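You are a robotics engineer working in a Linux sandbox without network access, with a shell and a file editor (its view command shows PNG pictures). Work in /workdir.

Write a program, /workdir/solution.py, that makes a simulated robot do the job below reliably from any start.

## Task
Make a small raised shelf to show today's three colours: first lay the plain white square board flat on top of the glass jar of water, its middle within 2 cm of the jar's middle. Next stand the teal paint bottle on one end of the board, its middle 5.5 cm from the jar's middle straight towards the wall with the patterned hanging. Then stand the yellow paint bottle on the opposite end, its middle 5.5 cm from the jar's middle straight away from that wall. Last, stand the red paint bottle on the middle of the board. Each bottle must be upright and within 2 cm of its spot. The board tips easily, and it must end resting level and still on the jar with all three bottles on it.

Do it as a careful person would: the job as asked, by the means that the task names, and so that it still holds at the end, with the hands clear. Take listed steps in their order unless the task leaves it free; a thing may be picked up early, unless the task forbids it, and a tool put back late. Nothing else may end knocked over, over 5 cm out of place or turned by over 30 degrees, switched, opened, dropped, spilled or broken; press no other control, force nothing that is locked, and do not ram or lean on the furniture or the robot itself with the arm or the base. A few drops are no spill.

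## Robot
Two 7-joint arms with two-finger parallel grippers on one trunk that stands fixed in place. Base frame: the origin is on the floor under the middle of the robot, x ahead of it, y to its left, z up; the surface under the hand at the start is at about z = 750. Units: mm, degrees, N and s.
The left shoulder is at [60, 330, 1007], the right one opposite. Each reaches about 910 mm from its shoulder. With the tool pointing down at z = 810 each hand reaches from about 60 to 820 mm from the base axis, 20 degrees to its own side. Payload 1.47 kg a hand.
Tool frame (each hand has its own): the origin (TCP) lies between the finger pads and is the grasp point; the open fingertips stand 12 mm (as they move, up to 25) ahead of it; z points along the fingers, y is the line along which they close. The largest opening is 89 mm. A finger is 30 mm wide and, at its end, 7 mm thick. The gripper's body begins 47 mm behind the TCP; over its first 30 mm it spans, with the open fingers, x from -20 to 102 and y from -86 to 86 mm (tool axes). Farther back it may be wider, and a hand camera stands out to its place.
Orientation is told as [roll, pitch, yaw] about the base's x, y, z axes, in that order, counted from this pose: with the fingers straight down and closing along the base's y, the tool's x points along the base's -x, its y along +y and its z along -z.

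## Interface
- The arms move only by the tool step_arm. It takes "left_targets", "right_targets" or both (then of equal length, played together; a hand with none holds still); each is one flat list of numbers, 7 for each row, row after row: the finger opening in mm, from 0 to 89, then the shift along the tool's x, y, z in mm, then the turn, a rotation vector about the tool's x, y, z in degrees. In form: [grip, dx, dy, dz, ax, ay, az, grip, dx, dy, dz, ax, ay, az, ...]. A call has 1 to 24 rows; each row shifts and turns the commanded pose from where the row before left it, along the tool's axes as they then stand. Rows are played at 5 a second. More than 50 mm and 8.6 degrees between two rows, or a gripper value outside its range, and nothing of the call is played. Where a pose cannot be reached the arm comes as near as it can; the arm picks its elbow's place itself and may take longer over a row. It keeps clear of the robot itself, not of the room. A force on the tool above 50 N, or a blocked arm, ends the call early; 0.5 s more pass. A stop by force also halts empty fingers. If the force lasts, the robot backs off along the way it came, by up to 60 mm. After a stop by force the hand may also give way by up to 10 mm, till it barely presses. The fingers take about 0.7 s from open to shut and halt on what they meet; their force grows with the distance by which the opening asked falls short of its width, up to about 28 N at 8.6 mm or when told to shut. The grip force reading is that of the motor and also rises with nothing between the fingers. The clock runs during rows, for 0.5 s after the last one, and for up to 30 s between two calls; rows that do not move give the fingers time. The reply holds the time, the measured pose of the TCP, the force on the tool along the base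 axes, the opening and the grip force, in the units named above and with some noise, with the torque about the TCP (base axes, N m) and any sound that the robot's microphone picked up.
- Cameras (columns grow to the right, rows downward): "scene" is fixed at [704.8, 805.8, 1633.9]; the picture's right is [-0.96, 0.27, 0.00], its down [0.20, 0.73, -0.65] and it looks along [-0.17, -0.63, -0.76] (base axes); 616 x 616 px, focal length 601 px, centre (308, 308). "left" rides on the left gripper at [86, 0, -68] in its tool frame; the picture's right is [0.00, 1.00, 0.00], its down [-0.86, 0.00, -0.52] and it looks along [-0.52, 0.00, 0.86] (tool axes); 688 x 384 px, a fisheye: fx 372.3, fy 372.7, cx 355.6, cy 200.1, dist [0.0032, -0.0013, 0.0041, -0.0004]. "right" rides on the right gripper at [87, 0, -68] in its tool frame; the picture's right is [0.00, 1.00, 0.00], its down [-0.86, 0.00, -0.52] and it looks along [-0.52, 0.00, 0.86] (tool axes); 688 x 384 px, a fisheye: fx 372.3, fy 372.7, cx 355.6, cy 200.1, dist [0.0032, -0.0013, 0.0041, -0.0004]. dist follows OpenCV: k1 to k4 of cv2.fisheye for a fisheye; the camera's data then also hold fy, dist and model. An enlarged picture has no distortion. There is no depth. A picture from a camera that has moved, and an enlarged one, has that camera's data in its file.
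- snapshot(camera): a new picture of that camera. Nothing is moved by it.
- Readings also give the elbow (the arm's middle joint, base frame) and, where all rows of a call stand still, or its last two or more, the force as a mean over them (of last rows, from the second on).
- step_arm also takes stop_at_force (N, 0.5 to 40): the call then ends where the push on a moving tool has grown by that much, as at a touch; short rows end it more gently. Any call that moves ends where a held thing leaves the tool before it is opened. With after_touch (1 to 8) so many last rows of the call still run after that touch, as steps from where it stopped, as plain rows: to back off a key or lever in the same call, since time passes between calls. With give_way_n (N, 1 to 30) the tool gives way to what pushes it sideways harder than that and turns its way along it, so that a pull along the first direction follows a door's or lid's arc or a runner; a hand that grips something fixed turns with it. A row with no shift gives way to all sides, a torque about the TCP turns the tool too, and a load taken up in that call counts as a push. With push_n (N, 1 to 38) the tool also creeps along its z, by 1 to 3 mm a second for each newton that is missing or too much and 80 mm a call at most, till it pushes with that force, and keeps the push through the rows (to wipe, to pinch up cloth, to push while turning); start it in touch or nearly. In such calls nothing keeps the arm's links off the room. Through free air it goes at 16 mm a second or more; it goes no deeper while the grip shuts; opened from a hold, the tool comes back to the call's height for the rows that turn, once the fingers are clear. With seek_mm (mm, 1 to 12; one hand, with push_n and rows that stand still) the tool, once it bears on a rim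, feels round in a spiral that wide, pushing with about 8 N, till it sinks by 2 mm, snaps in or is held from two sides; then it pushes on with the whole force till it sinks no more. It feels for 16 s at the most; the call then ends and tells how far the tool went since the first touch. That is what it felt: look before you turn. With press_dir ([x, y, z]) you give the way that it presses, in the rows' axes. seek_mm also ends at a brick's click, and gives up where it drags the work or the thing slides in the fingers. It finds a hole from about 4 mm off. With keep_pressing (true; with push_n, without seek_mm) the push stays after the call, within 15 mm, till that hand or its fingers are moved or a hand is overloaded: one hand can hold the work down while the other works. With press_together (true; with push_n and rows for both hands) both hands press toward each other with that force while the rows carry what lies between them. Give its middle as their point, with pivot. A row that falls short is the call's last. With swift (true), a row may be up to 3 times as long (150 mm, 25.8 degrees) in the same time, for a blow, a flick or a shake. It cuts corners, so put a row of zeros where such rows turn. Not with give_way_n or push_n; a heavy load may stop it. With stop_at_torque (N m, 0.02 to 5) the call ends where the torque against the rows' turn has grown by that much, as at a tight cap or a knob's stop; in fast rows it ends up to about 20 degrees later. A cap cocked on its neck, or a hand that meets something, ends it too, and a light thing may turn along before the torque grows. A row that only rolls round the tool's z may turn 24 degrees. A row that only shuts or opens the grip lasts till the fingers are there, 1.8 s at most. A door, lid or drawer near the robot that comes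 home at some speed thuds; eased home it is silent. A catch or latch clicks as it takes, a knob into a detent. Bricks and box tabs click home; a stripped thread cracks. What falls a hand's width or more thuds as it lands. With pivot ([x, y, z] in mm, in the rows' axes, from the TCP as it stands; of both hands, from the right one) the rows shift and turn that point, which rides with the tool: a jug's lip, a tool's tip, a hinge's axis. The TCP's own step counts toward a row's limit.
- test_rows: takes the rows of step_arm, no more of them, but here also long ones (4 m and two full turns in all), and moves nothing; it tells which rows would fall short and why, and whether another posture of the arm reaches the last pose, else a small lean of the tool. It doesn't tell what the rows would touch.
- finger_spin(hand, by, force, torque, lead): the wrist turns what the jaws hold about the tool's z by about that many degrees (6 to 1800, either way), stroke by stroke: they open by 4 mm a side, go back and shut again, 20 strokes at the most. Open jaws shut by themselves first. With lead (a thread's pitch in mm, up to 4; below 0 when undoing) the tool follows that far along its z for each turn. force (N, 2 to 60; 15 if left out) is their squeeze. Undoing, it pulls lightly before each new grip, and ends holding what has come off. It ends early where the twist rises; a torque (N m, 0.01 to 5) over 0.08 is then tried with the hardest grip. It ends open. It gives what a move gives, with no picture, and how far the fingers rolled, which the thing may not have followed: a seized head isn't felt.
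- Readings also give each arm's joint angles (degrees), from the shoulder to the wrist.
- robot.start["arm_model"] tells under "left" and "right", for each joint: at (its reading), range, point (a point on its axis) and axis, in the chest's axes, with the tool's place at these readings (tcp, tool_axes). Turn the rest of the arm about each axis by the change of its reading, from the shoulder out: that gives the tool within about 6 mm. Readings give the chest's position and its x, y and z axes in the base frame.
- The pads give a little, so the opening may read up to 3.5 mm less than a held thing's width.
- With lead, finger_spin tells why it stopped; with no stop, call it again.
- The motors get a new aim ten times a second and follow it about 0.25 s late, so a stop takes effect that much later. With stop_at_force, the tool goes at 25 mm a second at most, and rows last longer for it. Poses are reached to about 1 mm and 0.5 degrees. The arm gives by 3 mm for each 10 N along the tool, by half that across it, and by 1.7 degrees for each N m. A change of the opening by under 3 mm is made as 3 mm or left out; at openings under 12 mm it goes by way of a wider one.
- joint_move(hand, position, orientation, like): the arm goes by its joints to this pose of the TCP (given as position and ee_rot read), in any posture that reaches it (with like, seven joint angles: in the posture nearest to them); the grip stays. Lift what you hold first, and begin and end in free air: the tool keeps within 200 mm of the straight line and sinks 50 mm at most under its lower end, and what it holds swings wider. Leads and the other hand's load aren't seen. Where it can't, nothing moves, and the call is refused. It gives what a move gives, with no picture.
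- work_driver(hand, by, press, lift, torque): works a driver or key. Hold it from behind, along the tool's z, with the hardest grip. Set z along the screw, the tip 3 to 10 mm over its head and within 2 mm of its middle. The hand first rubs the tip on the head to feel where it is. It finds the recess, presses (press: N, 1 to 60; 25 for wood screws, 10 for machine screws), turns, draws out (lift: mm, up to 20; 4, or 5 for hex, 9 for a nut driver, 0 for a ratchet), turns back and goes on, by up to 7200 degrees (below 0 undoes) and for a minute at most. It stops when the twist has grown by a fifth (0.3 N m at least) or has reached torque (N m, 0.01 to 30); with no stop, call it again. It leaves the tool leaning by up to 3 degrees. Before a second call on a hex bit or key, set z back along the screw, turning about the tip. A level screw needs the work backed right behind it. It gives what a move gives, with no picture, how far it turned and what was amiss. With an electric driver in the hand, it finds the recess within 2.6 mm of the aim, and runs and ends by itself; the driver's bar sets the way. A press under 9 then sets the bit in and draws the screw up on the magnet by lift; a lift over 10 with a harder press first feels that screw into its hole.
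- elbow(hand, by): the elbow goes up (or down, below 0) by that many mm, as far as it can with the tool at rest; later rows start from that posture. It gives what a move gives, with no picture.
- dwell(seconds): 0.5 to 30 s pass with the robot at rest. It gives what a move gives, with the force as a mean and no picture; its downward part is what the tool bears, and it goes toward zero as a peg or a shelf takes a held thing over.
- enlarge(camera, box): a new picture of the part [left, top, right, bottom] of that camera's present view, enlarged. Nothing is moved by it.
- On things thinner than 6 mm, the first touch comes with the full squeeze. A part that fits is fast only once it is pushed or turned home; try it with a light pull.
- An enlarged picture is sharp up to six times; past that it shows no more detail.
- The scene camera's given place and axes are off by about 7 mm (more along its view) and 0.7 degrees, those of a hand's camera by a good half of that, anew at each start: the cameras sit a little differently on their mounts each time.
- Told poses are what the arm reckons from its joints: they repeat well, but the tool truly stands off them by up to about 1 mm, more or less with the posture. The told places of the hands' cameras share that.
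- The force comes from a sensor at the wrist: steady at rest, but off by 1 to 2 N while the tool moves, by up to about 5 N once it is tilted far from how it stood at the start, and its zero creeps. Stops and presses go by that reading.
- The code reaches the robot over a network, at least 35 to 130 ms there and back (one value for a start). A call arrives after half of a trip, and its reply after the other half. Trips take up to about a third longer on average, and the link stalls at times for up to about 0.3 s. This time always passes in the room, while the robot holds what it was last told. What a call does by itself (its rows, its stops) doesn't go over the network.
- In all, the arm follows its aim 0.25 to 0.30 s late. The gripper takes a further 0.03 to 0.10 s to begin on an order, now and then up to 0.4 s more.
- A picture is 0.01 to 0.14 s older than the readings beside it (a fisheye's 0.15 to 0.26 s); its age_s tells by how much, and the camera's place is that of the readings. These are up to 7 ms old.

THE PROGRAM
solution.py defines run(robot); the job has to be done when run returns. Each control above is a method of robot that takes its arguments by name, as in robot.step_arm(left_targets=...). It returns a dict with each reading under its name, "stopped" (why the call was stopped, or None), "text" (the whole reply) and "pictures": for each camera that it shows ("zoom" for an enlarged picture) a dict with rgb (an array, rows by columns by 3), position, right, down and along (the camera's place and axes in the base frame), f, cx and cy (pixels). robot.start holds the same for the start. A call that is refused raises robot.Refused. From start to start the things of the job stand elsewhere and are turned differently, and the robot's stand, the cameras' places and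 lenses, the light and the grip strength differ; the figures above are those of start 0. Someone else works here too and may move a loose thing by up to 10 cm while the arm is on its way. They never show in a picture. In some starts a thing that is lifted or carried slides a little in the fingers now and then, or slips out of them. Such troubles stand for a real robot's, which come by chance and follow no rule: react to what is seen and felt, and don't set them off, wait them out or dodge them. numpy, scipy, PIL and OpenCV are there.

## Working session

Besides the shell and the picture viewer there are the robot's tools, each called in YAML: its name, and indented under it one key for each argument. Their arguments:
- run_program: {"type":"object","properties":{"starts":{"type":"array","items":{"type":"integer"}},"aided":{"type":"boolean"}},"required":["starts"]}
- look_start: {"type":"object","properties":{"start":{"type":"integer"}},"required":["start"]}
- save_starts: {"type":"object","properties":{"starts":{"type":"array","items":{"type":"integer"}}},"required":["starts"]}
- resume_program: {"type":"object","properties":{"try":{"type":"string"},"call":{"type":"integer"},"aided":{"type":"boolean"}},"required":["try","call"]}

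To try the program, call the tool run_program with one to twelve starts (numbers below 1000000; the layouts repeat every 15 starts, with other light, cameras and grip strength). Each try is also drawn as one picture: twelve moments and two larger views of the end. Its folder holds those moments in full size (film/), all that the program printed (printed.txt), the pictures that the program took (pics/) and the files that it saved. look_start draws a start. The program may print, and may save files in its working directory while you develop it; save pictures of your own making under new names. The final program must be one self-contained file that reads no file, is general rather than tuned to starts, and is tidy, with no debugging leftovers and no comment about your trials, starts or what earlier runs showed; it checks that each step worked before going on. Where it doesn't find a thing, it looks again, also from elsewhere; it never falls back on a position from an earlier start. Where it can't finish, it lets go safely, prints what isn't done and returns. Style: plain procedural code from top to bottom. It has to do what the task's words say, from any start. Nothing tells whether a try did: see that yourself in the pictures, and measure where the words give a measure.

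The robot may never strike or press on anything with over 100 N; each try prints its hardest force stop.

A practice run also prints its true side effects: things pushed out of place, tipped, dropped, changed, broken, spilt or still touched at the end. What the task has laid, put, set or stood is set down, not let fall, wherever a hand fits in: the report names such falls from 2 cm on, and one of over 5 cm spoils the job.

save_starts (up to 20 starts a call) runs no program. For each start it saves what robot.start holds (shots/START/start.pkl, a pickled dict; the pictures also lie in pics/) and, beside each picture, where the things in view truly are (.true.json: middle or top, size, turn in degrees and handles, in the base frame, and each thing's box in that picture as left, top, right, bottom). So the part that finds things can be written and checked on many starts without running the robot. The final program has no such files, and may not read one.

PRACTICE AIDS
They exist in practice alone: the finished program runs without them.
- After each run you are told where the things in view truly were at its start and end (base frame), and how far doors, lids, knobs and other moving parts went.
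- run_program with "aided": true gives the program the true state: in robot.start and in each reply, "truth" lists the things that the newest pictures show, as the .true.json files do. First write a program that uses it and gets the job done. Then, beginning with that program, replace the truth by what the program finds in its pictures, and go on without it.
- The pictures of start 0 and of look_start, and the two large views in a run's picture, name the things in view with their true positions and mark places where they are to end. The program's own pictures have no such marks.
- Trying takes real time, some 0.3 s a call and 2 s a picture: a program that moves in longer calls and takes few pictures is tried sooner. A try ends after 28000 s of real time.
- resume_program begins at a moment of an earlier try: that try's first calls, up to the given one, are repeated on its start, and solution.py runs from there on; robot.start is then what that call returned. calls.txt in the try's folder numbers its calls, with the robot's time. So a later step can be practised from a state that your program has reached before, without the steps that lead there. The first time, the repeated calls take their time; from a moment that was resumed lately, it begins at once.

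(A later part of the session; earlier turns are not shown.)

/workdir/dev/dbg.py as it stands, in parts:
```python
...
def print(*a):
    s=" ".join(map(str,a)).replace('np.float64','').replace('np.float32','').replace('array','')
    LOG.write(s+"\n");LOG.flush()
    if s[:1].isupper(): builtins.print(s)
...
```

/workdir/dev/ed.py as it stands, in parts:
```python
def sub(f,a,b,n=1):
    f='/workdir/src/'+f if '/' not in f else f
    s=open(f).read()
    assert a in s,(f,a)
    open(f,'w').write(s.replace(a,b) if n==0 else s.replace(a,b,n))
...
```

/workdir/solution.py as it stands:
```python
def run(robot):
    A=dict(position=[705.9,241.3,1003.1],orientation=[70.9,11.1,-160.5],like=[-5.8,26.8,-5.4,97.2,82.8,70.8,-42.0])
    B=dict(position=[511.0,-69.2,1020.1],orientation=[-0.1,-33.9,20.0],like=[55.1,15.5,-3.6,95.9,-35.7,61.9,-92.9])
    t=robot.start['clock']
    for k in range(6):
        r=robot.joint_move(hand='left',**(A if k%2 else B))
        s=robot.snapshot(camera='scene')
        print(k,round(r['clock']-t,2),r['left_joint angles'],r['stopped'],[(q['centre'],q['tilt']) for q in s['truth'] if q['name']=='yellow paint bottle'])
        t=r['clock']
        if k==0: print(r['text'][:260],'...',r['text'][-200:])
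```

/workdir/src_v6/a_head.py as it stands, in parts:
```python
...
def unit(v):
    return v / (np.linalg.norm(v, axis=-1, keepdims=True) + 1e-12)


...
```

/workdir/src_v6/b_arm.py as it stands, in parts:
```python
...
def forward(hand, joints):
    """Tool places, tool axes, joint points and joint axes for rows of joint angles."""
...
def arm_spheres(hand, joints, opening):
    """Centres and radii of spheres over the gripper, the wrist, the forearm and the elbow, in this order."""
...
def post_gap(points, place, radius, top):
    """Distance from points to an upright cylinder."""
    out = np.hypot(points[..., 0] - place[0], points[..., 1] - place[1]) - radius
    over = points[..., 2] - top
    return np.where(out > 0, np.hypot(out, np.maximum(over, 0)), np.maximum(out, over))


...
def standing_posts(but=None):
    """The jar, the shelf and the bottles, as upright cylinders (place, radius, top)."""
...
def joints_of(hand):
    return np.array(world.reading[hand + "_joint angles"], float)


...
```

```bash
cd /workdir && cat src/g_board.py src/i_run.py; cat build.sh; cat dev/ed.py
```

```text
# ---------------------------------------------------------------- the board

BOARD_INSET = 35.0
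SLIDE_OPENING, PINCH_OPENING = 46, 36
BOARD_CARRY_Z = SHELF_Z + 60


def spot_of(name):
    return at_height(world.jar + SPOTS[name] * world.wallward, SHELF_Z)


def aim_of(name):
    return spot_of(name) + LEEWAY[name] * world.wallward


def board_gap(places, yaw):
    """Least gap between the board, lying at these places, and the jar, the bottles and the clutter."""
    rim = np.array([BOARD_HALF * heading(yaw + side) + along * heading(yaw + side + 90)
                    for side in range(0, 360, 90) for along in np.linspace(-75, 60, 10)])
    points = at_height((0, 0), TABLE_Z) + places[..., None, :] * [1, 1, 0] + rim
    gap = cell_value(world.to_clutter, points)
    for post in standing_posts():
        gap = np.minimum(gap, post_gap(points, *post))
    return gap.min(-1)


def slide_paths():
    """Ways to slide the board to a free edge, as (cost, the board half way, the board at the edge)."""
    start = world.board
    goals = [(BOARD_INSET, width) for width in np.r_[45:700:55, table_axes(start[:3])[1]]]
    goals += [(depth, BOARD_INSET) for depth in np.arange(45, world.bay_depth - 75, 25)]
    depths, widths = np.meshgrid(np.arange(BOARD_INSET, 450, 8), np.arange(BOARD_INSET, 800, 8), indexing="ij")
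    vias = np.stack([depths[::3, ::4], widths[::3, ::4]], -1).reshape(-1, 2)
    vias = np.vstack([vias, table_axes(start[:3])])
    shares = np.linspace(0, 1, 25)[:, None, None]
    askew = (start[3] - bearing(world.wallward) + 45) % 90 - 45
    paths = []
    for twist in (0, -askew, np.copysign(30, askew) - askew):
        first = table_axes(start[:3]) + shares[::2] * (vias - table_axes(start[:3]))
        gaps = np.array([board_gap(table_point(*points.T), start[3] + twist * share)
                         for points, share in zip(first, shares[::2].ravel())])
        leeway = np.minimum(gaps[0] - 3, 12) * np.clip(1 - np.linalg.norm(first - first[0], axis=-1) / 60, 0, 1)
        first_gap = np.where(gaps > leeway, np.maximum(gaps, 12 * (leeway != 0)), 0).min(0)
        field = board_gap(table_point(depths, widths), start[3] + twist)
        for goal in goals:
            second = np.moveaxis(vias + shares * (goal - vias) - BOARD_INSET, -1, 0) / 8
            gap = np.minimum(first_gap, ndimage.map_coordinates(field, second, order=1, mode="nearest").min(0))
            length = np.linalg.norm(vias - first[0], axis=1) + np.linalg.norm(vias - goal, axis=1)
            cost = length / 300 + 40 / np.clip(gap, 0.1, 50) + abs(twist) / 60
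            best = cost.argmin()
            if gap[best] > 5:
                paths.append((cost[best], *(np.r_[table_point(*point)[:2], BOARD_Z, start[3] + twist]
                                            for point in (vias[best], goal))))
    return paths


def pinch_routes(board):
    """Ways to pinch the board where it juts over an edge, as (cost, route)."""
    choices = []
    edges = (bearing(world.wallward), bearing(world.leftward))
    for inward, inset in zip(edges, table_axes(board[:3])):
        for slant, roll in product((0, -15, 15, -30, 30), (90, 270)):
            along = heading(inward + slant)
            tips = max((inset + 11 + 15 * abs(np.sin(np.radians(slant)))) / np.cos(np.radians(slant)), 50)
            overlap = BOARD_HALF / np.abs(along @ turn("z", board[3])).max() - tips
            if overlap > 19:
                grip = board[:3] - (tips + tip_length(0)) * along, aim(inward + slant, 90, roll)
                before = moved(grip, -(overlap + 35) * along)
                choices.append((max(36 - overlap, 0) / 15, [
                    moved(before, 130 * UP), before, grip, moved(grip, (BOARD_CARRY_Z - BOARD_Z) * UP)]))
    return choices


def lay_routes(pose, board):
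    """Ways to carry the board, held in this pose, over the jar, to lay it there and to draw back."""
    routes = []
    for twist in range(-120, 121, 20):
        swing = turn("z", twist)
        above = at_height(aim_of("board") + swing @ (pose[0] - board[:3]), BOARD_CARRY_Z), swing @ pose[1]
        laid = moved(above, (SHELF_Z - BOARD_THICK / 2 - BOARD_CARRY_Z) * UP)
        back = moved(laid, -85 * laid[1][:, 2])
        routes.append([pose, above, laid, back, moved(back, 110 * UP)])
    return routes


def rank_pinches(boards, costs):
    """The best pinches that lead on to the jar, as (cost, board number, hand, route, first joints)."""
    choices = [(costs[n] + cost, n, route) for n, board in enumerate(boards) for cost, route in pinch_routes(board)]
    found = []
    for hand in HANDS:
        ranking = rank_routes(hand, [choice[2] for choice in choices], PINCH_OPENING, standing_posts())
        tried = []
        for cost, number, first, last in sorted(ranking, key=lambda r: r[0] + choices[r[1]][0]):
            if len(tried) < 12 and not any(number == n and np.abs(first - q).max() < 40 for n, q in tried):
                tried.append((number, first))
                extra, n, route = choices[number]
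                lays = rank_routes(hand, lay_routes(route[-1], boards[n]), 12, standing_posts(), last)
                if lays:
                    found.append((cost + extra + lays[0][0], n, hand, route, first))
    return sorted(found, key=lambda choice: choice[0])


def slide_routes(hand, via, goal):
    """Ways to press the fingertips on the board and to draw it along."""
    start, routes = world.board, []
    outward = bearing((start[:3] + goal[:3]) / 2 - shoulder(hand))
    for yaw, tilt, aside in product(outward + np.arange(-90, 91, 22.5), (12, 28, 44), (0, 38)):
        rot = aim(yaw, tilt, 180)
        offset = BOARD_THICK / 2 * UP - aside * heading(yaw) - rot @ [-15, 0, tip_length(SLIDE_OPENING)]
        poses = [(board[:3] + turn("z", board[3] - start[3]) @ offset, turn("z", board[3] - start[3]) @ rot)
                 for board in (start, via, goal)]
        routes.append([moved(poses[0], 130 * UP), *poses, moved(poses[-1], 130 * UP)])
    return routes


def plan_slide():
    """The hand, its routes and their ranking for a slide that ends where the board can be pinched."""
    paths = slide_paths()
    pinches = rank_pinches([path[2] for path in paths], [path[0] for path in paths])
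    print('slide paths', len(paths), 'pinches', [(round(p[0], 1), p[2], table_axes(paths[p[1]][2][:3]).round()) for p in pinches[:3]])  # DBG
    for number in list(dict.fromkeys(pinch[1] for pinch in pinches))[:5]:
        _, via, goal = paths[number]
        for end in (goal, via):
            plans = []
            for hand in HANDS:
                routes = slide_routes(hand, via, end)
                ranking = rank_routes(hand, routes, SLIDE_OPENING, standing_posts(), touching=True)
                if ranking and apart(end, world.board) > 3:
                    plans.append((hand, routes, sorted(ranking, key=lambda r: r[0] + 0.7 * (r[1] % 2))))
            if plans:
                print('slide', table_axes(world.board[:3]).round(), table_axes(via[:3]).round(), table_axes(end[:3]).round(), round(end[3] - world.board[3]), paths[number][0])  # DBG
                return min(plans, key=lambda plan: plan[2][0][0])
    raise Trouble("there is no clear way to slide the board to an edge")


def look_at_board(hand):
    """Find the board on the table and the jar anew, if need be with the other hand; returns how far either moved."""
    board, jar = world.board, world.jar
    views = glance(board[:3], 260)
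    found = find_board(views, [BOARD_Z], board)
    if found is None:
        watch(other_hand(hand), board[:3], 50)
        views = glance(board[:3], 260)
        found = find_board([view for view in views if view.camera != hand], [BOARD_Z], board)
        park(other_hand(hand))
    world.board = need(found, "board")
    if sum(shows(view, level_grid(jar, 40, 40, TABLE_Z + 50)).mean() for view in views) > 0.8:
        seen = find_jar(views, jar)
        world.jar = jar if seen is None else seen
    dbg_state()  # DBG
    return max(apart(board, world.board), apart(jar, world.jar), abs((board[3] - world.board[3] + 45) % 90 - 45))


def slide_board():
    """Draw the board with the fingertips till it juts over a free edge of the table, and see where it ends up."""
    hand, routes, ranking = plan_slide()
    set_fingers(hand, SLIDE_OPENING)
    _, touch, via, goal, above = routes[need(enter_route(hand, routes, ranking), "way to the board")]
    if look_at_board(hand) > 9:
        park(hand)
        return
    if not approach(hand, [moved(touch, 14 * UP)], 6) or not feel_down(hand, touch[0][2], 3):
        raise Trouble("the fingers did not come down on the board")
    if look_at_board(hand) > 12:
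        raise Trouble("the board or the jar has been moved")
    press = (pose_of(hand)[0][2] - 2 - touch[0][2]) * UP
    glide(hand, [moved(pose, press) for pose in (touch, via, goal)], 12)
    print('slid', world.reading[hand + "_wrist_force"])  # DBG
    shift(hand, 8 * UP, 4)
    glide(hand, [above])
    world.board = np.r_[goal[0] + goal[1] @ touch[1].T @ (world.board[:3] - touch[0]),
                        world.board[3] + bearing((goal[1] @ touch[1].T)[:, 0])]
    park(hand)
    watch(hand, world.board[:3], 65)
    look_at_board(hand)
    park(hand)


def pinch_board(hand, route, joints):
    """Pinch the jutting board by its faces and lift it; tells whether the hand holds it."""
    set_fingers(hand, PINCH_OPENING)
    need(enter_route(hand, [route], [(0, 0, joints, None)]), "way to the board's edge")
    if look_at_board(hand) > 7:
        return False
    if not approach(hand, route[1:3], 5):
        glide(hand, route[1::-1], 15)
        raise Trouble("the hand met something on its way to the board's edge")
    if not 1.5 < set_fingers(hand, 16, 0, 0, 0) < 7:
        set_fingers(hand, PINCH_OPENING)
        glide(hand, route[1::-1], 15)
        raise Trouble("the fingers did not close on the board")
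    take_hold(hand, "board", world.board[:3], heading(world.board[3]))
    world.taken_from = route
    carry(hand, route[3:], 15)
    return True


def held_board(hand):
    middle, side = held_thing(hand)
    return np.r_[middle, bearing(side)]


def measure_held_board(hand):
    """See the board in the fingers and the jar under it, if need be from lower down.

    Returns the level way from the board's middle to its spot over the jar.
    """
    middle = at_height(world.jar, SHELF_Z - 20)
    for slope in (None, 25):
        if slope:
            park(other_hand(hand))
            watch(other_hand(hand), middle, slope)
        views = glance(middle, 220)
        check_hold(hand)
        expected = held_board(hand)
        score, board = fit_board(views, expected, (6, 6, 0, 5))
        print('held board', round(score, 2), (board - expected).round(1))  # DBG
        if score < 0.7:
            board = find_board(views, [expected[2]], expected)
        jar = None if board is None else find_jar([behind_board(view, board) for view in views], world.jar)
        if jar is not None:
            take_hold(hand, "board", board[:3], heading(board[3]))
            world.board, world.jar = board, jar
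            dbg_state()  # DBG
            return (aim_of("board") - board[:3]) * [1, 1, 0]
    raise Trouble("the board in the hand and the jar under it can't be seen")


def lay_board(hand):
    """Carry the held board over the jar, centre it by sight and lower it till the jar bears it."""
    helper = other_hand(hand)
    for _ in range(5):
        routes = lay_routes(pose_of(hand), held_board(hand))
        ranking = rank_routes(hand, routes, 12, standing_posts(), joints_of(hand))
        usable = (routes[r[1]] for r in ranking[:6] if can_glide(hand, routes[r[1]][1:]))
        _, above, laid, back, away = need(next(usable, None), "way to the jar")
        carry(hand, [above], 25)
        watch(helper, at_height(world.jar, SHELF_Z), 45)
        error = measure_held_board(hand)
        if np.linalg.norm(error) < 25:
            carry(hand, [moved(laid, error + 12 * UP)], 10, stop_at_force=5)
            landed = feel_down(hand, laid[0][2], 1)
            if np.linalg.norm(measure_held_board(hand)) < 7 and landed:
                break
            carry(hand, [moved(above, error)], 10)
        park(helper)
    else:
        raise Trouble("the board could not be brought to rest on the middle of the jar")
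    let_go(hand, 14, 24)
    glide(hand, [moved(back, error)], 12)
    world.shelf = world.board
    glide(hand, [moved(away, error)])
    measure_shelf(glance(at_height(world.jar, SHELF_Z), 200))
    for name in HANDS:
        park(name)


def measure_shelf(views):
    """Check that the board lies level on the jar, and note where."""
    world.board = world.shelf = need(fit_shelf(views), "level board on the jar")


def place_board():
    """One step towards having the board on the jar: a slide to the edge, or the pinch and the lay."""
    pinches = rank_pinches([world.board], [0])
    print('pinches', [(round(p[0], 1), p[2]) for p in pinches[:4]])  # DBG
    if not pinches:
        slide_board()
        return
    _, _, hand, route, joints = pinches[0]
    if pinch_board(hand, route, joints):
        lay_board(hand)
    else:
        park(hand)


# ---------------------------------------------------------------- the job

def wake(robot):
    """Start with nothing known of the room, and note how each hand's camera is mounted."""
    vars(world).clear()
    vars(world).update(
        robot=robot, reading=dict(robot.start), arm_model=robot.start["arm_model"], mount={},
        opening={hand: 89 for hand in HANDS}, mount_error={name: np.zeros(6) for name in (*HANDS, "scene")},
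        jar=None, board=None, shelf=None, bottles={}, misses=[], held=None, taken_from=None,
        corner=None, to_table=None, variety=0, dice=np.random.default_rng(0))
    for hand in HANDS:
        (place, rot), picture = pose_of(hand), robot.start["pictures"][hand]
        axes = np.column_stack([picture[key] for key in ("right", "down", "along")])
        world.mount[hand] = (picture["position"] - place) @ rot, rot.T @ Rotation.from_matrix(axes).as_matrix()


def steps_left():
    """The things that are not yet in their places, in the order of the task."""
    if world.shelf is None:
        return list(SPOTS)
    steps = ["board"] if apart(world.shelf, world.jar) > 20 else []
    for paint in PAINTS:
        foot, axis = world.bottles.get(paint, (world.jar, UP))
        if abs(foot[2] - SHELF_Z) > 10 or lean_of(axis) > 8 or apart(foot, spot_of(paint)) > 17:
            steps.append(paint)
    return steps


def set_aside(hand):
    """Stand a held bottle on a free place of the table."""
    name = world.held.name.split()[0]
    if name in PAINTS:
        world.bottles.pop(name, None)
        carry(hand, [moved(pose_of(hand), 60 * UP)], 15)
        deliver_bottle(name, goals_for(name, pose_of(hand)[0], False))


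def put_back(hand):
    """Lower what the hand holds where it was taken from, or else right here, and let go once it is borne."""
    if world.taken_from:
        _, _, grip, lifted = world.taken_from
        height = SHELF_Z + BOTTLE_HEIGHT + LONGEST_HANG
        high = [(at_height(place, height), rot) for place, rot in (pose_of(hand), lifted)]
        if can_glide(hand, [*high, grip]):
            carry(hand, [*high, moved(grip, 40 * UP)], 20)
    if approach(hand, [(at_height(pose_of(hand)[0], TABLE_Z - 10), pose_of(hand)[1])], 2):
        raise Trouble(f"there is nothing to put the {world.held.name} on")
    let_go(hand, *world.reading[hand + "_width"] + np.array([6, 14]))


def recover():
    """Empty the hands, draw them back and look at everything anew."""
    for set_down in (set_aside, put_back):
        try:
            if world.held:
                park(other_hand(world.held.hand))
                set_down(world.held.hand)
        except Trouble as trouble:
            print(f"While putting down: {trouble}.")
    if world.held:
        raise Trouble(f"the {world.held.name} can't be let go safely")
    for hand in HANDS:
        place, rot = pose_of(hand)
        if place[2] < SHELF_Z + 130:
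            glide(hand, [(place - 60 * rot[:, 2], rot), (at_height(place - 60 * rot[:, 2], SHELF_Z + 180), rot)], 20)
    study_room()


def run(robot):
    wake(robot)
    dbg_wake()  # DBG
    steps, troubles = list(SPOTS), []
    try:
        study_room()
        for done in range(25):
            steps = steps_left()
            if not steps:
                print("The shelf stands.")
                return
            print('==', steps[0], world.reading["clock"])  # DBG
            if done == 24 or len(troubles) == 8:
                raise Trouble("too many steps went wrong")
            if steps[0] == "board" and world.shelf is not None:
                raise Trouble("the board lies off the middle of the jar")
            try:
                if steps[0] == "board":
                    place_board()
                else:
                    place_bottle(steps[0])
            except (Trouble, robot.Refused) as trouble:
                print(f"Trying again: {trouble}.")
                world.variety = min(troubles.count(str(trouble)), 2)
                troubles.append(str(trouble))
                recover()
    except (Trouble, robot.Refused) as trouble:
        print(f"Giving up: {trouble}.")
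    print("Not done: " + ", ".join(name for name in SPOTS if name in steps + steps_left()) + ".")
#!/bin/bash
cd /workdir
if [ "$1" = final ]; then cat src/[a-y]_*.py | grep -v '# DBG$' | sed 's/except world.robot.Refused as e:/except world.robot.Refused:/' > solution.py
else cat src/[a-y]_*.py dev/dbg.py > solution.py; fi
python3 -m pyflakes solution.py 2>/dev/null; python3 -c "import ast;ast.parse(open('solution.py').read())"; wc -l solution.py
def sub(f,a,b,n=1):
    f='/workdir/src/'+f if '/' not in f else f
    s=open(f).read()
    assert a in s,(f,a)
    open(f,'w').write(s.replace(a,b) if n==0 else s.replace(a,b,n))
def swap(f,start,end,new):
    f='/workdir/src/'+f if '/' not in f else f
    s=open(f).read();a=s.index(start);b=s.index(end,a+1) if end else len(s)
    open(f,'w').write(s[:a]+new+s[b:])
```

```bash
cd /workdir && cat src/e_find.py; cat dev/dbg.py; ls runs | tail -30
```

```text
# ---------------------------------------------------------------- finding the things

PAINTS = {"teal": ((0.16, 0.66, 0.73), 0.31), "yellow": ((0.79, 0.61, 0.03), 0.13), "red": ((0.98, 0.12, 0.17), 0.24)}
# Parts of a bottle: radius, lower end, upper end, and whether it is a solid rather than a band.
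BODY, CAP = (BOTTLE_RADIUS, 0, 73, True), (14, 75, BOTTLE_HEIGHT, True)
LABEL, COLOUR_BAND = (BOTTLE_RADIUS, 5, 35, False), (BOTTLE_RADIUS, 35, 73, False)


def outline_contrast(view, image, points, tangents, outward, probe):
    """Image value just inside minus just outside the outlines (one a row), and a weight for each point.

    The weight is 0 for a hidden point, and less for a far one or where the outline is seen end on.
    """
    across = np.cross(tangents, unit(points - view.eye))
    out = unit(across) * probe * np.sign((outward * across).sum(-1, keepdims=True))
    inner, outer = sample(view, image, np.stack([points - out, points + out]))
    weight = np.minimum(1, 2 * np.linalg.norm(across, axis=-1)) * min(1, 450 / np.linalg.norm(points[0, 0] - view.eye))
    return inner - outer, weight * (shows(view, points - out) & shows(view, points + out))


def cylinder_outline(view, feet, axes, radius, low, high, solid):
    """Points, tangents and outward directions of the outlines of solid cylinders or of bands around them."""
    way = view.eye - feet
    level = (way * axes).sum(-1, keepdims=True)
    facing = way - level * axes
    limit = np.arccos(np.minimum(radius / (np.linalg.norm(facing, axis=-1, keepdims=True) + 1e-6), 1))
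    facing = unit(facing + 1e-6)[:, None]
    sideways = np.cross(axes[:, None], facing)
    share = np.tile(np.linspace(-0.9, 0.9, 12), 2)
    far_side = np.repeat(np.hstack([level < low, level > high]) & solid, 12, axis=1)
    spans = np.where(far_side, np.pi - limit, limit)
    angles = np.hstack([np.pi * far_side + spans * share, limit * np.repeat([1, -1], 12)])[..., None]
    heights = np.r_[np.repeat([low, high], 12), (low + high + share * (high - low)) / 2]
    radial = np.cos(angles) * facing + np.sin(angles) * sideways
    tangents = np.cos(angles) * sideways - np.sin(angles) * facing
    tangents[:, :24] *= spans[..., None]
    tangents[:, 24:] = axes[:, None]
    ends = np.repeat([-1, 1, 0, 0], 12)[:, None]
    outward = axes[:, None] * ends + radial * (solid | (ends == 0))
    return feet[:, None] + axes[:, None] * heights[:, None] + radius * radial, tangents, outward


def mean_seen(parts, least):
    """Weighted mean of the contrasts of several outlines; less weight than least counts against it."""
    return sum((step * seen).sum(1) for step, seen in parts) / np.maximum(sum(s.sum(1) for _, s in parts), least)


def climb(score, start, steps):
    """Search around start, in ever finer steps, for the values with the best score(values, probe)."""
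    moves = np.array(list(product(*[(0, -step, step) if step else (0,) for step in steps])))
    best = np.array(start, float)
    for scale, probe in ((1, 5), (0.5, 3), (0.25, 2), (0.1, 1.5)):
        for _ in range(8):
            choice = score(best + scale * moves, probe).argmax()
            best = best + scale * moves[choice]
            if choice == 0:
                break
    return score(best[None], 3)[0], best


def peaks(field, grid, count, size):
    """The places of the highest local maxima of a field over the table."""
    field = np.nan_to_num(field) * ~off_table(grid, -25)
    rows, columns = np.nonzero((field == ndimage.maximum_filter(field, size)) & (field > 0))
    places = []
    for k in np.argsort(-field[rows, columns]):
        if all(apart(grid[rows[k], columns[k]], place) > 20 for place in places):
            places.append(grid[rows[k], columns[k]])
        if len(places) == count:
            break
    return places


def nearest_views(views, place, count=4):
    """The views that show this place from nearest by."""
    showing = [view for view in views if shows(view, level_grid(place, 60, 30, place[2])).mean() > 0.3]
    return sorted(showing or views, key=lambda view: np.linalg.norm(view.eye - place))[:count]


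def search_grid(z, near):
    return level_grid((620, 0), 700, 4, z) if near is None else level_grid(near, 200, 4, z)


def white_level(view, image, points):
    """About the brightest that the image shows at these points; a window elsewhere in it counts for little."""
    values = sample(view, image, points)[shows(view, points, 0.2)]
    return np.percentile(np.r_[values, 0], 97).clip(0.3 * np.percentile(image, 99))


def fit_board(views, guess, steps):
    """Fit a level square (x, y, z, yaw) to the views; the score is about 1 for the plain board."""
    views = nearest_views(views, np.array(guess[:3]))
    around = level_grid(guess, 130, 8, guess[2])
    blues = [view.rgb[..., 2] / white_level(view, view.rgb[..., 2], around) for view in views]
    side, share = np.repeat(np.arange(4) * 90, 14), np.tile(np.linspace(-68, 68, 14), 4)

    def score(values, probe):
        angles = np.radians(values[:, 3:] + side)
        normals = np.stack([np.cos(angles), np.sin(angles), 0 * angles], -1)
        tangents = np.cross(UP, normals)
        rim = values[:, None, :3] + BOARD_HALF * normals + share[:, None] * tangents
        parts = []
        for view, blue in zip(views, blues):
            points = rim - UP * BOARD_THICK / 2 * np.sign(((view.eye - rim) * normals).sum(-1, keepdims=True))
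            step, seen = outline_contrast(view, blue, points, tangents, normals + points - rim, probe)
            parts.append((np.tanh(step / 0.6) / 0.8, seen * (unit(view.eye - rim)[..., 2] > 0.3)))
        return mean_seen(parts, 14)

    return climb(score, guess, steps)


def find_board(views, heights, near=None):
    """The plain square board as (x, y, z, yaw), lying level at one of these heights; or None.

    With near, the board as it was last seen, only the surroundings of that are searched.
    """
    levels = [white_level(view, view.rgb.max(2), search_grid(BOARD_Z, near)) for view in views]
    tints = [((np.abs(warmth(view)) > 0.35) | (view.rgb.min(2) < 0.38 * level)).astype(np.float32)
             for view, level in zip(views, levels)]
    best = (0.65, None)
    for z in heights:
        grid = search_grid(z, near)
        pale = 1 - median_seen(views, tints, grid, 0.3)[0]
        plain = cv2.boxFilter(np.nan_to_num(pale, nan=0.6), -1, (25, 25)) - 0.75
        guesses = [[*place, yaw] for place, yaw in product(peaks(blur(plain, 3), grid, 5, 15), (0, 30, 60))]
        for guess in guesses + ([] if near is None else [near]):
            score, board = fit_board(views, guess, (8, 8, 0, 8))
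            inside = np.nan_to_num(pale, nan=1)[square_gap(grid, board) < -10]
            if score > 0.45 and inside.size: print('   jar? board', round(score, 2), round(inside.mean(), 2), board)  # DBG
            if score > best[0] and inside.size and inside.mean() > 0.93 - 0.2 * (z > CLUTTER_Z):
                best = (score, board)
    print('board', np.round(best[0], 2), best[1])  # DBG
    return best[1]


def fit_shelf(views):
    """The board, if it still lies level on the jar about where it was; or None."""
    views = [behind_spheres(view, *bottle_spheres(None)) for view in views]
    score, board = fit_board(views, [*world.shelf[:2], SHELF_Z - BOARD_THICK / 2, world.shelf[3]], (6, 6, 0, 5))
    print('shelf', round(score, 2), (board - world.shelf).round(1))  # DBG
    return board if score > 0.4 else None


def square_gap(points, board):
    """Level distance from points to the board's outline; below 0 inside."""
    local = np.abs((points - board[:3]) @ turn("z", board[3])[:, :2]) - BOARD_HALF
    return np.linalg.norm(np.maximum(local, 0), axis=-1) + np.minimum(local.max(-1), 0)


def jar_score(views):
    """A score for places of the jar: the glass is cooler in colour than wood, and darker or lighter than the rest."""
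    images = [np.dstack([-warmth(view), np.log(view.rgb.mean(2) + 10)]) for view in views]

    def score(feet, probe):
        parts = []
        for view, image in zip(views, images):
            outline = cylinder_outline(view, feet, 0 * feet + UP, JAR_RADIUS, 1, JAR_HEIGHT - 1, True)
            step, seen = outline_contrast(view, image, *outline, probe)
            parts.append((np.clip(step[..., 0], 0, 1) + 0.5 * np.minimum(np.abs(step[..., 1]), 0.4), seen))
        return mean_seen(parts, 14)

    return score


def find_jar(views, near=None):
    """The middle of the jar's foot, or None; it takes less to confirm it where it was last seen."""
    grid = search_grid(TABLE_Z, near)[::2, ::2]
    rough, field = jar_score(views), np.zeros(grid.shape[:2])
    for row, on_table in enumerate(~off_table(grid)):
        if on_table.any():
            field[row, on_table] = rough(grid[row, on_table], 7)
    best = (0.6, None)
    for place in peaks(field, grid, 6, 5):
        score, foot = climb(jar_score(nearest_views(views, place + JAR_HEIGHT / 2 * UP)), place, (6, 6, 0))
        print('   jar?', round(score, 2), foot[:2])  # DBG
        score += 0.25 * (world.jar is not None and apart(foot, world.jar) < 10)
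        best = max(best, (score, foot), key=lambda fit: fit[0])
    print('jar', round(best[0], 2))  # DBG
    return best[1]


def paint_share(view, paint):
    """How much of each pixel has the colour of this paint."""
    if paint not in view.shares:
        colour, spread = PAINTS[paint]
        unlike = np.linalg.norm(unit(view.rgb + 2) - colour, axis=-1)
        lit = np.clip(view.rgb.max(2) / 12 - 1.5, 0, 1)
        view.shares[paint] = (lit * np.clip(1.4 - unlike / spread, 0, 1)).astype(np.float32)
    return view.shares[paint]


def bottle_spheres(but):
    """Centres and radii of spheres that cover the bottles which stand or lie about, except this one."""
    centres = [foot + height * axis for paint, (foot, axis) in world.bottles.items() if paint != but
               for height in range(13, 90, 18)]
    return np.reshape(centres, (-1, 3)), np.full(len(centres), BOTTLE_RADIUS + 4)


def side_on(view, foot, axis, least):
    """From 0 to 1, how well the view shows a bottle's side; it takes this least slant (a sine) to the axis."""
    return np.clip(4 * (np.linalg.norm(np.cross(unit(view.eye - foot - 50 * axis), axis)) - least), 0, 1)


def bottle_match(views, paint, feet, axes, probe, least_slant=0.25):
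    """How well bottles at these places match the views: by their band of colour, and by their white cap and label."""
    bands, whites = [], []
    for view in views:
        aslant = side_on(view, feet.mean(0), unit(axes.mean(0)), least_slant)
        outline = cylinder_outline(view, feet, axes, *COLOUR_BAND)
        step, seen = outline_contrast(view, paint_share(view, paint), *outline, probe)
        bands.append((step, seen * aslant))
        for shape, weight in ((CAP, 1), (LABEL, aslant)):
            step, seen = outline_contrast(view, view.whiteness, *cylinder_outline(view, feet, axes, *shape), probe)
            whites.append((np.clip(step, 0, 1), seen * weight))
    return mean_seen(bands, 12), mean_seen(whites, 12)


def foot_and_axis(values):
    """Feet and axes of bottles told by (x, y, z of the middle, yaw, lean towards yaw)."""
    axes = Rotation.from_euler("yz", values[..., [4, 3]], degrees=True).apply(UP)
    return values[..., :3] - BOTTLE_HEIGHT / 2 * axes, axes


def fit_bottle(views, paint, guess, steps):
    views = nearest_views(views, np.array(guess[:3]))

    def score(values, probe):
        band, white = bottle_match(views, paint, *foot_and_axis(values), probe)
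        return band * (0.5 + 0.7 * white)

    return climb(score, guess, steps)


def confirm_bottle(views, paint, foot, axis, least=0.6, leeway=9):
    """How far the bottle is from where it was thought to be, seen even from straight above; None if it is gone."""
    def score(shifts, probe):
        return sum(bottle_match(views, paint, foot + shifts, 0 * shifts + axis, probe))

    match, error = climb(score, np.zeros(3), (4, 4, 0))
    print('confirm', paint, round(match, 2), error)  # DBG
    return error if match > least and np.linalg.norm(error) < leeway else None


def fit_held_bottle(views, paint, pose, foot, axis):
    """The foot and the axis of a bottle between the pads, which may have slid or swung from these; or None.

    The fingers hide much of its colour, so edges of any kind count too, and a big change needs clear evidence.
    """
    views = [behind_spheres(view, *bottle_spheres(paint)) for view in views]
    lights = [np.log(blur(view.rgb, 0.8) + 10) for view in views]
    across, pads = pose[1][:, 1], pose[0] + 15 * pose[1][:, 2]

    def bottles(values):
        swing = Rotation.from_rotvec(np.outer(values[:, 2], across), degrees=True)
        axes = swing.apply(axis)
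        slide = values[:, :1] * np.cross(across, axes) + values[:, 1:2] * axes + values[:, 3:] * across
        return pads + swing.apply(foot - pads) + slide, axes

    def score(values, probe):
        placed, edges = bottles(values), []
        for view, light in zip(views, lights):
            for shape, weight in ((BODY, 1), (CAP, 1), (LABEL, side_on(view, foot, axis, 0.5))):
                step, seen = outline_contrast(view, light, *cylinder_outline(view, *placed, *shape), probe)
                edges.append((np.tanh(np.linalg.norm(step, axis=-1) / 0.4), seen * weight))
        band, white = bottle_match(views, paint, *placed, probe, 0.5)
        change = np.log1p(((values / [6, 8, 6, 4]) ** 2).sum(1))
        return 0.5 * band + 0.7 * white + mean_seen(edges, 24) - 0.06 * change

    grid = np.array(list(product(range(-12, 13, 6), range(-36, 19, 6), range(-32, 33, 8), [0])), float)
    fits = [climb(score, start, (3, 3, 4, 2)) for start in (np.zeros(4), *grid[np.argsort(-score(grid, 6))[:2]])]
    match, values = max(fits, key=lambda fit: fit[0])
    print('in hand', paint, round(match, 2), values)  # DBG
    feet, axes = bottles(values[None] * [1, 1, 1, 0])
    return (feet[0], axes[0]) if match > 0.7 else None


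def find_bottle(views, paint, near=None):
    """The bottle's foot and axis, whether it stands or lies, on the table, a canvas or the shelf; or None."""
    views = [behind_spheres(view, *bottle_spheres(paint)) for view in views]
    shares = [paint_share(view, paint) for view in views]
    score, best = 0, None
    for base, lean in ((TABLE_Z, 0), (SHELF_Z, 0), (CANVAS_Z, 0), (TABLE_Z, 90), (CANVAS_Z, 90)):
        grid = search_grid(base + (BOTTLE_RADIUS if lean else BOTTLE_HEIGHT / 2), near)
        seen = [shows(view, grid).astype(np.float32) for view in views]
        field = sum(sample(v, share, grid) * s for v, share, s in zip(views, shares, seen)) / (sum(seen) + 0.5)
        for place, yaw in product(peaks(blur(field, 2) - 0.15, grid, 3, 9), range(0, 360, 45) if lean else [0]):
            match, values = fit_bottle(views, paint, [*place, yaw, lean], (6, 6, 0, 12 * (lean > 0), 0))
            if match > score * (1.15 if base == CANVAS_Z else 1):
                score, best = match, values
        if score > 0.45 and base == CANVAS_Z:
            break
    if best is not None and best[4]:
        score, best = fit_bottle(views, paint, best, (4, 4, 5, 6, 5))
    print(paint, np.round(score, 2), best)  # DBG
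    return foot_and_axis(best) if score > 0.25 else None




import pickle,time,builtins
np.set_printoptions(precision=1,suppress=True,linewidth=200)
LOG=open("log.txt","w");T0=time.time()
def print(*a):
    s=" ".join(map(str,a)).replace('np.float64','').replace('np.float32','').replace('array','')
    LOG.write(s+"\n");LOG.flush()
    if s[:1].isupper(): builtins.print(s)
TRUTH={};NV=[0]
NAMES={'practice canvas board':'board','rinse jar':'jar','teal paint bottle':'teal','yellow paint bottle':'yellow','red paint bottle':'red',
 'teal paint bottle cap':'tealcap','yellow paint bottle cap':'yellowcap','red paint bottle cap':'redcap'}
class Spy:
    def __init__(s,r): s._r=r;s.n=0
    def __getattr__(s,k):
        f=getattr(s._r,k)
        if k in('start','Refused'): return f
        def g(**kw):
            r=f(**kw);s.n+=1
            if r.get('pictures') and r.get('truth'):
                for t in r['truth']:
                    if t['name'] in NAMES:
                        n=NAMES[t['name']];o=TRUTH.get(n)
                        if o and n in('board','jar','teal','yellow','red') and np.linalg.norm(np.subtract(o['centre'],t['centre']))>3: print('   truth',n,o['centre'],'->',t['centre'],'tilt',t['tilt'],'call',s.n)
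                        TRUTH[n]=t
            if k in('step_arm','joint_move') and r.get('stopped') and 'as much as was asked' not in r['stopped']: print('   STOP',s.n,r['stopped'])
            if r.get('sound') or r.get('sounds'): print('   SOUND',s.n,r.get('sound') or r.get('sounds'))
            return r
        return g
def dbg_wake(): world.robot=Spy(world.robot)
def dbg_views(views):
    NV[0]+=1
    st={k:v for k,v in vars(world).items() if k not in('robot','scene','reading','to_table','to_clutter')}
    st['reading']={k:v for k,v in world.reading.items() if k not in('pictures','text')}
    import zlib
    vs=[{**vars(v),'shares':{},'whiteness':None,'rgb':v.rgb.astype(np.uint8),'sight':v.sight.astype(np.uint16)} for v in views]
    if st.get('held'): st['held']=vars(st['held'])
    open(f'v{NV[0]:02d}.pkz','wb').write(zlib.compress(pickle.dumps((vs,st,dict(TRUTH))),1))
    print(f'  views {NV[0]} call {world.robot.n} t {world.reading["clock"]} real {time.time()-T0:.0f}',[v.camera for v in views])
def dbg_bottle(p,foot,axis):
    if p in TRUTH: print('   err',p,foot+43*axis-TRUTH[p]['centre'],'lean',round(lean_of(axis),1),'true',TRUTH[p]['tilt'])
def dbg_state():
    if not TRUTH: return
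    s='   err'
    if 'board' in TRUTH: s+=f" board {world.board[:3]-TRUTH['board']['centre']} {(world.board[3]-TRUTH['board']['yaw']+45)%90-45:.0f} t{TRUTH['board']['tilt']}"
    if 'jar' in TRUTH: s+=f" jar {world.jar[:2]-TRUTH['jar']['centre'][:2]}"
    for p,(f,a) in world.bottles.items():
        if p in TRUTH: s+=f" {p[0]} {f+43*a-TRUTH[p]['centre']}"
    print(s)
022_start25659
022_start26770
022_start27881
023_start28992
023_start30103
023_start31214
023_start32325
023_start33436
023_start34547
023_start35658
024_start31214
025_start31214
026_start31214
027_start29
027_start31214
027_start46
027_start54
028_start40109
028_start41220
028_start42331
028_start43442
028_start44553
028_start45664
028_start46775
028_start47886
029_start47886
030_start47886
031_start47886
032_start47886
033_start47886
```

```bash
cd /workdir && ls runs/028_start47886 runs/028_start47886/* | head -40; sed -n '1,6p;190,206p' runs/028_start47886/calls.txt | cut -c1-400
```

```text
runs/028_start47886/calls.txt
runs/028_start47886/film.png
runs/028_start47886/printed.txt
runs/028_start47886/solution.py

runs/028_start47886:
calls.txt
film
film.png
pics
printed.txt
solution.py

runs/028_start47886/film:
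00_0s.png
01_24s.png
02_47s.png
03_95s.png
04_122s.png
05_154s.png
06_215s.png
07_267s.png
08_359s.png
09_462s.png
10_560s.png
11_637s.png

runs/028_start47886/pics:
000_left.json
000_left.png
000_right.json
000_right.png
000_scene.json
000_scene.png
006_left.json
006_left.png
009_left.json
009_left.png
013_left.json
013_left.png
1 2.0 s joint_move
2 4.3 s joint_move
3 6.4 s joint_move
4 7.5 s dwell
5 7.6 s snapshot
6 9.9 s joint_move
190 376.0 s snapshot
191 376.2 s snapshot
192 380.5 s step_arm
193 382.2 s step_arm
194 383.7 s step_arm
195 384.7 s step_arm
196 386.8 s step_arm
197 389.4 s step_arm
198 391.3 s step_arm
199 393.7 s joint_move
200 397.3 s joint_move
201 398.4 s dwell
202 398.5 s enlarge
203 398.9 s snapshot
204 399.2 s snapshot
205 414.6 s joint_move
206 417.0 s joint_move
```

```bash
cd /workdir && python3 - <<'E'
exec(open('/workdir/dev/ed.py').read())
sub('/workdir/dev/dbg.py',"""            r=f(**kw);s.n+=1
""","""            if k=='joint_move': q0=joints_of(kw['hand']);c0=world.reading['clock'];w=np.linspace(q0,kw['like'],24);P=forward(kw['hand'],w)[0];cen,rad=arm_spheres(kw['hand'],w,world.opening[kw['hand']]);pg=np.min([(post_gap(cen,*p)-rad).min(1) for p in standing_posts()]+[np.full(24,999.)],0)
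            r=f(**kw);s.n+=1
            if k=='joint_move':
                u=unit(P[-1]-P[0]);d=P-P[0];t=np.clip(d@u,0,np.linalg.norm(P[-1]-P[0]))
                print('swing',s.n,kw['hand'],'sink',round(min(P[0,2],P[-1,2])-P[:,2].min()),'stray',round(np.linalg.norm(d-t[:,None]*u,axis=1).max()),'low',round(min(P[0,2],P[-1,2])),'dq',round(np.abs(w[-1]-q0).max()),'off',round(np.abs(np.array(r[kw['hand']+'_joint angles'])-kw['like']).max()),'gap',round(pg.min()),round(pg[0]),round(pg[-1]),'shelf',int(world.shelf is not None),'T',round(r['clock']-c0,1),'|',r['text'].split('\\n')[0][:100])
""")
E
./build.sh
```

```text
1946 solution.py
```

run_program:
  starts: [47886,41220,45664]
  aided: true

```text
start 47886: the program ran to its end; ended at 406 s after 206 calls; force stops 0; side effects: none; picture: runs/034_start47886/film.png
truly, at the start (base frame, mm): practice canvas board middle [716.0, 267.0, 752.0], turned 44.0 degrees; rinse jar middle [709.0, 7.0, 796.0], turned -135.0 degrees; teal paint bottle middle [784.0, -400.0, 793.0], turned 143.0 degrees; yellow paint bottle middle [762.0, -467.0, 793.0], turned -178.0 degrees; red paint bottle middle [688.0, -394.0, 793.0], turned 111.0 degrees; red paint flip lid middle [688.0, -394.0, 845.0], turned to -0.0 degrees (shut 0.0, open 150.0); red paint bottle cap middle [688.0, -394.0, 832.0], turned 111.0 degrees; orange-tipped pen middle [655.0, -384.0, 755.0], turned 119.0 degrees; rose window painting middle [591.0, -495.0, 758.0], turned -138.0 degrees
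truly, at the end (base frame, mm): practice canvas board middle [706.0, 10.0, 844.0], turned 42.0 degrees; rinse jar middle [709.0, 7.0, 796.0], turned -135.0 degrees; teal paint bottle middle [744.0, -27.0, 889.0], turned -171.0 degrees; yellow paint bottle middle [670.0, 46.0, 889.0], turned -161.0 degrees; red paint bottle middle [710.0, 10.0, 889.0], turned 125.0 degrees; rubber stamp middle [439.0, -764.0, 913.0], turned -125.0 degrees; rose window painting middle [591.0, -495.0, 758.0], turned -138.0 degrees
truly, parts that move: red paint flip lid turns from 0 (shut) to 150 (open) degrees: -0 at the start, -0 to -0 on the way, 0 at the end; teal paint flip lid turns from 0 (shut) to 150 (open) degrees: -0 at the start, -0 to -0 on the way, -0 at the end; yellow paint flip lid turns from 0 (shut) to 150 (open) degrees: -0 at the start, -0 to -0 on the way, -0 at the end; tool drawer slides from 0 (shut) to 300 (open) mm: 0 at the start, 0 to 0 on the way, 0 at the end; wheel head turns from 0 (shut) to 360 (open) degrees: -0 at the start, -0 to -0 on the way, -0 at the end
The shelf stands.

start 41220: the program ran to its end; ended at 487 s after 241 calls; force stops 0; side effects: none; picture: runs/034_start41220/film.png
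truly, at the start (base frame, mm): practice canvas board middle [873.0, 203.0, 752.0], turned -141.0 degrees; rinse jar middle [802.0, 31.0, 796.0], turned -135.0 degrees; teal paint bottle middle [784.0, -330.0, 793.0], turned 143.0 degrees; yellow paint bottle middle [762.0, -397.0, 793.0], turned -178.0 degrees; red paint bottle middle [688.0, -324.0, 793.0], turned 111.0 degrees; red paint flip lid middle [688.0, -323.0, 845.0], turned to -0.0 degrees (shut 0.0, open 150.0); red paint bottle cap middle [688.0, -324.0, 832.0], turned 111.0 degrees; yellow paint flip lid middle [762.0, -396.0, 845.0], turned to -0.0 degrees (shut 0.0, open 150.0); rose window painting middle [591.0, -424.0, 758.0], turned -138.0 degrees; yellow paint bottle cap middle [762.0, -397.0, 832.0], turned -178.0 degrees; teal paint flip lid middle [784.0, -329.0, 845.0], turned to -0.0 degrees (shut 0.0, open 150.0); orange-tipped pen middle [655.0, -314.0, 755.0], turned 119.0 degrees; teal paint bottle cap middle [784.0, -330.0, 832.0], turned 143.0 degrees; orange-tipped pen cap middle [683.0, -361.0, 755.0], turned 119.0 degrees; short dotting tool middle [709.0, -526.0, 754.0], turned -17.0 degrees; rubber stamp middle [439.0, -693.0, 913.0], turned -125.0 degrees
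truly, at the end (base frame, mm): practice canvas board middle [798.0, 34.0, 844.0], turned 180.0 degrees; rinse jar middle [802.0, 31.0, 796.0], turned -135.0 degrees; teal paint bottle middle [837.0, -6.0, 889.0], turned -156.0 degrees; yellow paint bottle middle [764.0, 68.0, 889.0], turned 137.0 degrees; red paint bottle middle [799.0, 33.0, 889.0], turned 173.0 degrees; rubber stamp middle [439.0, -693.0, 913.0], turned -125.0 degrees; mount-board title card middle [336.0, -760.0, 881.0], turned -139.0 degrees; rose window painting middle [591.0, -424.0, 758.0], turned -138.0 degrees
truly, parts that move: red paint flip lid turns from 0 (shut) to 150 (open) degrees: -0 at the start, -0 to -0 on the way, 0 at the end; yellow paint flip lid turns from 0 (shut) to 150 (open) degrees: -0 at the start, -0 to -0 on the way, -0 at the end; teal paint flip lid turns from 0 (shut) to 150 (open) degrees: -0 at the start, -0 to -0 on the way, -0 at the end; tool drawer slides from 0 (shut) to 300 (open) mm: 0 at the start, 0 to 0 on the way, 0 at the end; wheel head turns from 0 (shut) to 360 (open) degrees: -0 at the start, -0 to -0 on the way, -0 at the end
The shelf stands.

start 45664: the program ran to its end; ended at 395 s after 204 calls; force stops 0; side effects: none; picture: runs/034_start45664/film.png
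truly, at the start (base frame, mm): practice canvas board middle [706.0, 172.0, 752.0], turned -16.0 degrees; rinse jar middle [744.0, -32.0, 796.0], turned -135.0 degrees; teal paint bottle middle [749.0, -365.0, 793.0], turned 143.0 degrees; yellow paint bottle middle [727.0, -432.0, 793.0], turned -178.0 degrees; red paint bottle middle [653.0, -359.0, 793.0], turned 111.0 degrees; red paint flip lid middle [653.0, -359.0, 845.0], turned to -0.0 degrees (shut 0.0, open 150.0); red paint bottle cap middle [653.0, -359.0, 832.0], turned 111.0 degrees; rose window painting middle [556.0, -459.0, 758.0], turned -138.0 degrees; orange-tipped pen middle [620.0, -349.0, 755.0], turned 119.0 degrees; orange-tipped pen cap middle [648.0, -397.0, 755.0], turned 119.0 degrees; yellow paint flip lid middle [727.0, -432.0, 845.0], turned to -0.0 degrees (shut 0.0, open 150.0); teal paint flip lid middle [748.0, -365.0, 845.0], turned to -0.0 degrees (shut 0.0, open 150.0); yellow paint bottle cap middle [727.0, -432.0, 832.0], turned -178.0 degrees; teal paint bottle cap middle [749.0, -365.0, 832.0], turned 143.0 degrees; butterfly painting middle [696.0, -205.0, 758.0], turned -135.0 degrees; short dotting tool middle [673.0, -561.0, 754.0], turned -17.0 degrees
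truly, at the end (base frame, mm): practice canvas board middle [739.0, -31.0, 844.0], turned -16.0 degrees; rinse jar middle [744.0, -32.0, 796.0], turned -135.0 degrees; teal paint bottle middle [780.0, -66.0, 889.0], turned -142.0 degrees; yellow paint bottle middle [704.0, 8.0, 889.0], turned 134.0 degrees; red paint bottle middle [742.0, -27.0, 889.0], turned -144.0 degrees; rubber stamp middle [403.0, -728.0, 913.0], turned -125.0 degrees; rose window painting middle [556.0, -459.0, 758.0], turned -138.0 degrees; mount-board title card middle [301.0, -795.0, 881.0], turned -139.0 degrees; orange-tipped pen middle [620.0, -349.0, 755.0], turned 119.0 degrees; orange-tipped pen cap middle [648.0, -397.0, 755.0], turned 119.0 degrees
truly, parts that move: red paint flip lid turns from 0 (shut) to 150 (open) degrees: -0 at the start, -0 to -0 on the way, 0 at the end; yellow paint flip lid turns from 0 (shut) to 150 (open) degrees: -0 at the start, -0 to -0 on the way, -0 at the end; teal paint flip lid turns from 0 (shut) to 150 (open) degrees: -0 at the start, -0 to -0 on the way, -0 at the end; tool drawer slides from 0 (shut) to 300 (open) mm: 0 at the start, 0 to 0 on the way, 0 at the end; wheel head turns from 0 (shut) to 360 (open) degrees: -0 at the start, -0 to -0 on the way, -0 at the end
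The shelf stands.
```

```bash
cd /workdir && grep -h '^swing\|^==' runs/034_start47886/log.txt | cut -c1-130; echo; grep -h '^swing' runs/034_start4{1220,5664}/log.txt | awk '$5>35 || $7>170 || $13>12 || $15<50' | cut -c1-130
```

```text
swing 1 left sink 0 stray 29 low 1000 dq 52 off 1 gap 999 999 999 shelf 0 T 1.9 | clock: 1.9
swing 2 right sink 0 stray 12 low 1070 dq 76 off 1 gap 999 999 999 shelf 0 T 2.4 | clock: 4.3
swing 3 left sink 0 stray 9 low 1091 dq 63 off 0 gap 999 999 999 shelf 0 T 2.2 | clock: 6.5
swing 6 left sink 0 stray 31 low 1122 dq 55 off 0 gap 999 999 999 shelf 0 T 2.3 | clock: 9.8
swing 9 left sink 0 stray 11 low 1122 dq 59 off 1 gap 999 999 999 shelf 0 T 2.3 | clock: 13.2
swing 12 left sink 0 stray 33 low 1132 dq 98 off 1 gap 999 999 999 shelf 0 T 3.1 | clock: 17.4
swing 15 left sink 0 stray 27 low 1132 dq 37 off 0 gap 999 999 999 shelf 0 T 1.8 | clock: 20.3
swing 18 left sink 0 stray 39 low 1121 dq 44 off 0 gap 999 999 999 shelf 0 T 2.0 | clock: 23.4
swing 21 left sink 0 stray 9 low 1090 dq 89 off 1 gap 999 999 999 shelf 0 T 2.8 | clock: 27.4
swing 22 right sink 0 stray 5 low 1091 dq 71 off 1 gap 999 999 999 shelf 0 T 2.3 | clock: 29.7
swing 25 right sink 0 stray 35 low 1122 dq 60 off 0 gap 999 999 999 shelf 0 T 2.3 | clock: 33.1
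swing 28 right sink 0 stray 12 low 1122 dq 56 off 3 gap 999 999 999 shelf 0 T 2.2 | clock: 36.4
swing 31 right sink 0 stray 27 low 1132 dq 109 off 0 gap 999 999 999 shelf 0 T 3.3 | clock: 40.8
swing 34 right sink 0 stray 22 low 1137 dq 40 off 1 gap 999 999 999 shelf 0 T 2.1 | clock: 44.0
swing 37 right sink 0 stray 37 low 1120 dq 43 off 0 gap 999 999 999 shelf 0 T 2.0 | clock: 47.1
swing 40 right sink 0 stray 9 low 1090 dq 89 off 2 gap 999 999 999 shelf 0 T 2.9 | clock: 51.1
== board 52.2
swing 44 left sink 0 stray 84 low 912 dq 88 off 3 gap 194 520 194 shelf 0 T 2.5 | clock: 86.3
swing 57 left sink 0 stray 48 low 912 dq 75 off 0 gap 205 205 522 shelf 0 T 2.4 | clock: 106.9
swing 58 left sink 0 stray 22 low 1017 dq 66 off 2 gap 247 522 247 shelf 0 T 2.6 | clock: 109.5
swing 63 left sink 0 stray 26 low 1017 dq 64 off 0 gap 250 250 524 shelf 0 T 3.2 | clock: 115.2
== board 115.2
swing 65 left sink 0 stray 122 low 882 dq 118 off 2 gap 292 524 322 shelf 0 T 3.2 | clock: 122.5
swing 76 right sink 0 stray 36 low 1038 dq 73 off 1 gap 236 362 236 shelf 0 T 2.6 | clock: 145.1
swing 95 left sink 0 stray 105 low 955 dq 147 off 1 gap 94 94 463 shelf 1 T 5.0 | clock: 168.6
swing 96 right sink 0 stray 41 low 1038 dq 71 off 0 gap 185 185 362 shelf 1 T 2.3 | clock: 170.9
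== teal 170.9
swing 98 right sink 0 stray 65 low 920 dq 127 off 1 gap 50 363 50 shelf 1 T 3.4 | clock: 180.8
swing 110 left sink 0 stray 28 low 1042 dq 190 off 2 gap 178 463 178 shelf 1 T 4.9 | clock: 204.8
swing 128 right sink 0 stray 95 low 1030 dq 67 off 1 gap 64 64 376 shelf 1 T 2.4 | clock: 234.2
swing 129 left sink 43 stray 84 low 983 dq 125 off 0 gap 81 191 157 shelf 1 T 3.7 | clock: 237.9
swing 133 left sink 0 stray 156 low 983 dq 79 off 4 gap 156 158 448 shelf 1 T 8.3 | clock: 247.3
== yellow 247.3
swing 135 right sink 0 stray 63 low 920 dq 75 off 0 gap 60 374 60 shelf 1 T 2.3 | clock: 255.0
swing 147 left sink 0 stray 46 low 1042 dq 71 off 1 gap 240 448 240 shelf 1 T 2.7 | clock: 277.8
swing 164 right sink 0 stray 99 low 1028 dq 70 off 2 gap 58 58 376 shelf 1 T 2.3 | clock: 309.6
swing 165 left sink 13 stray 51 low 983 dq 115 off 3 gap 78 211 157 shelf 1 T 3.5 | clock: 313.1
swing 169 left sink 0 stray 148 low 984 dq 80 off 0 gap 144 158 441 shelf 1 T 4.2 | clock: 318.4
== red 318.4
swing 171 right sink 0 stray 72 low 920 dq 73 off 3 gap 67 374 67 shelf 1 T 2.2 | clock: 342.9
swing 183 left sink 0 stray 85 low 1003 dq 75 off 3 gap 167 441 167 shelf 1 T 2.6 | clock: 363.4
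swing 200 right sink 0 stray 121 low 1053 dq 78 off 2 gap 83 83 485 shelf 1 T 2.4 | clock: 396.2
swing 201 left sink 0 stray 0 low 982 dq 3 off 2 gap 155 169 155 shelf 1 T 1.3 | clock: 397.5
swing 206 left sink 0 stray 88 low 982 dq 90 off 2 gap 155 155 438 shelf 1 T 7.0 | clock: 405.6

swing 237 right sink 82 stray 101 low 982 dq 121 off 1 gap 82 172 156 shelf 1 T 3.6 | clock: 480.4
swing 241 right sink 0 stray 225 low 982 dq 145 off 0 gap 148 156 533 shelf 1 T 5.9 | clock: 487.3
```

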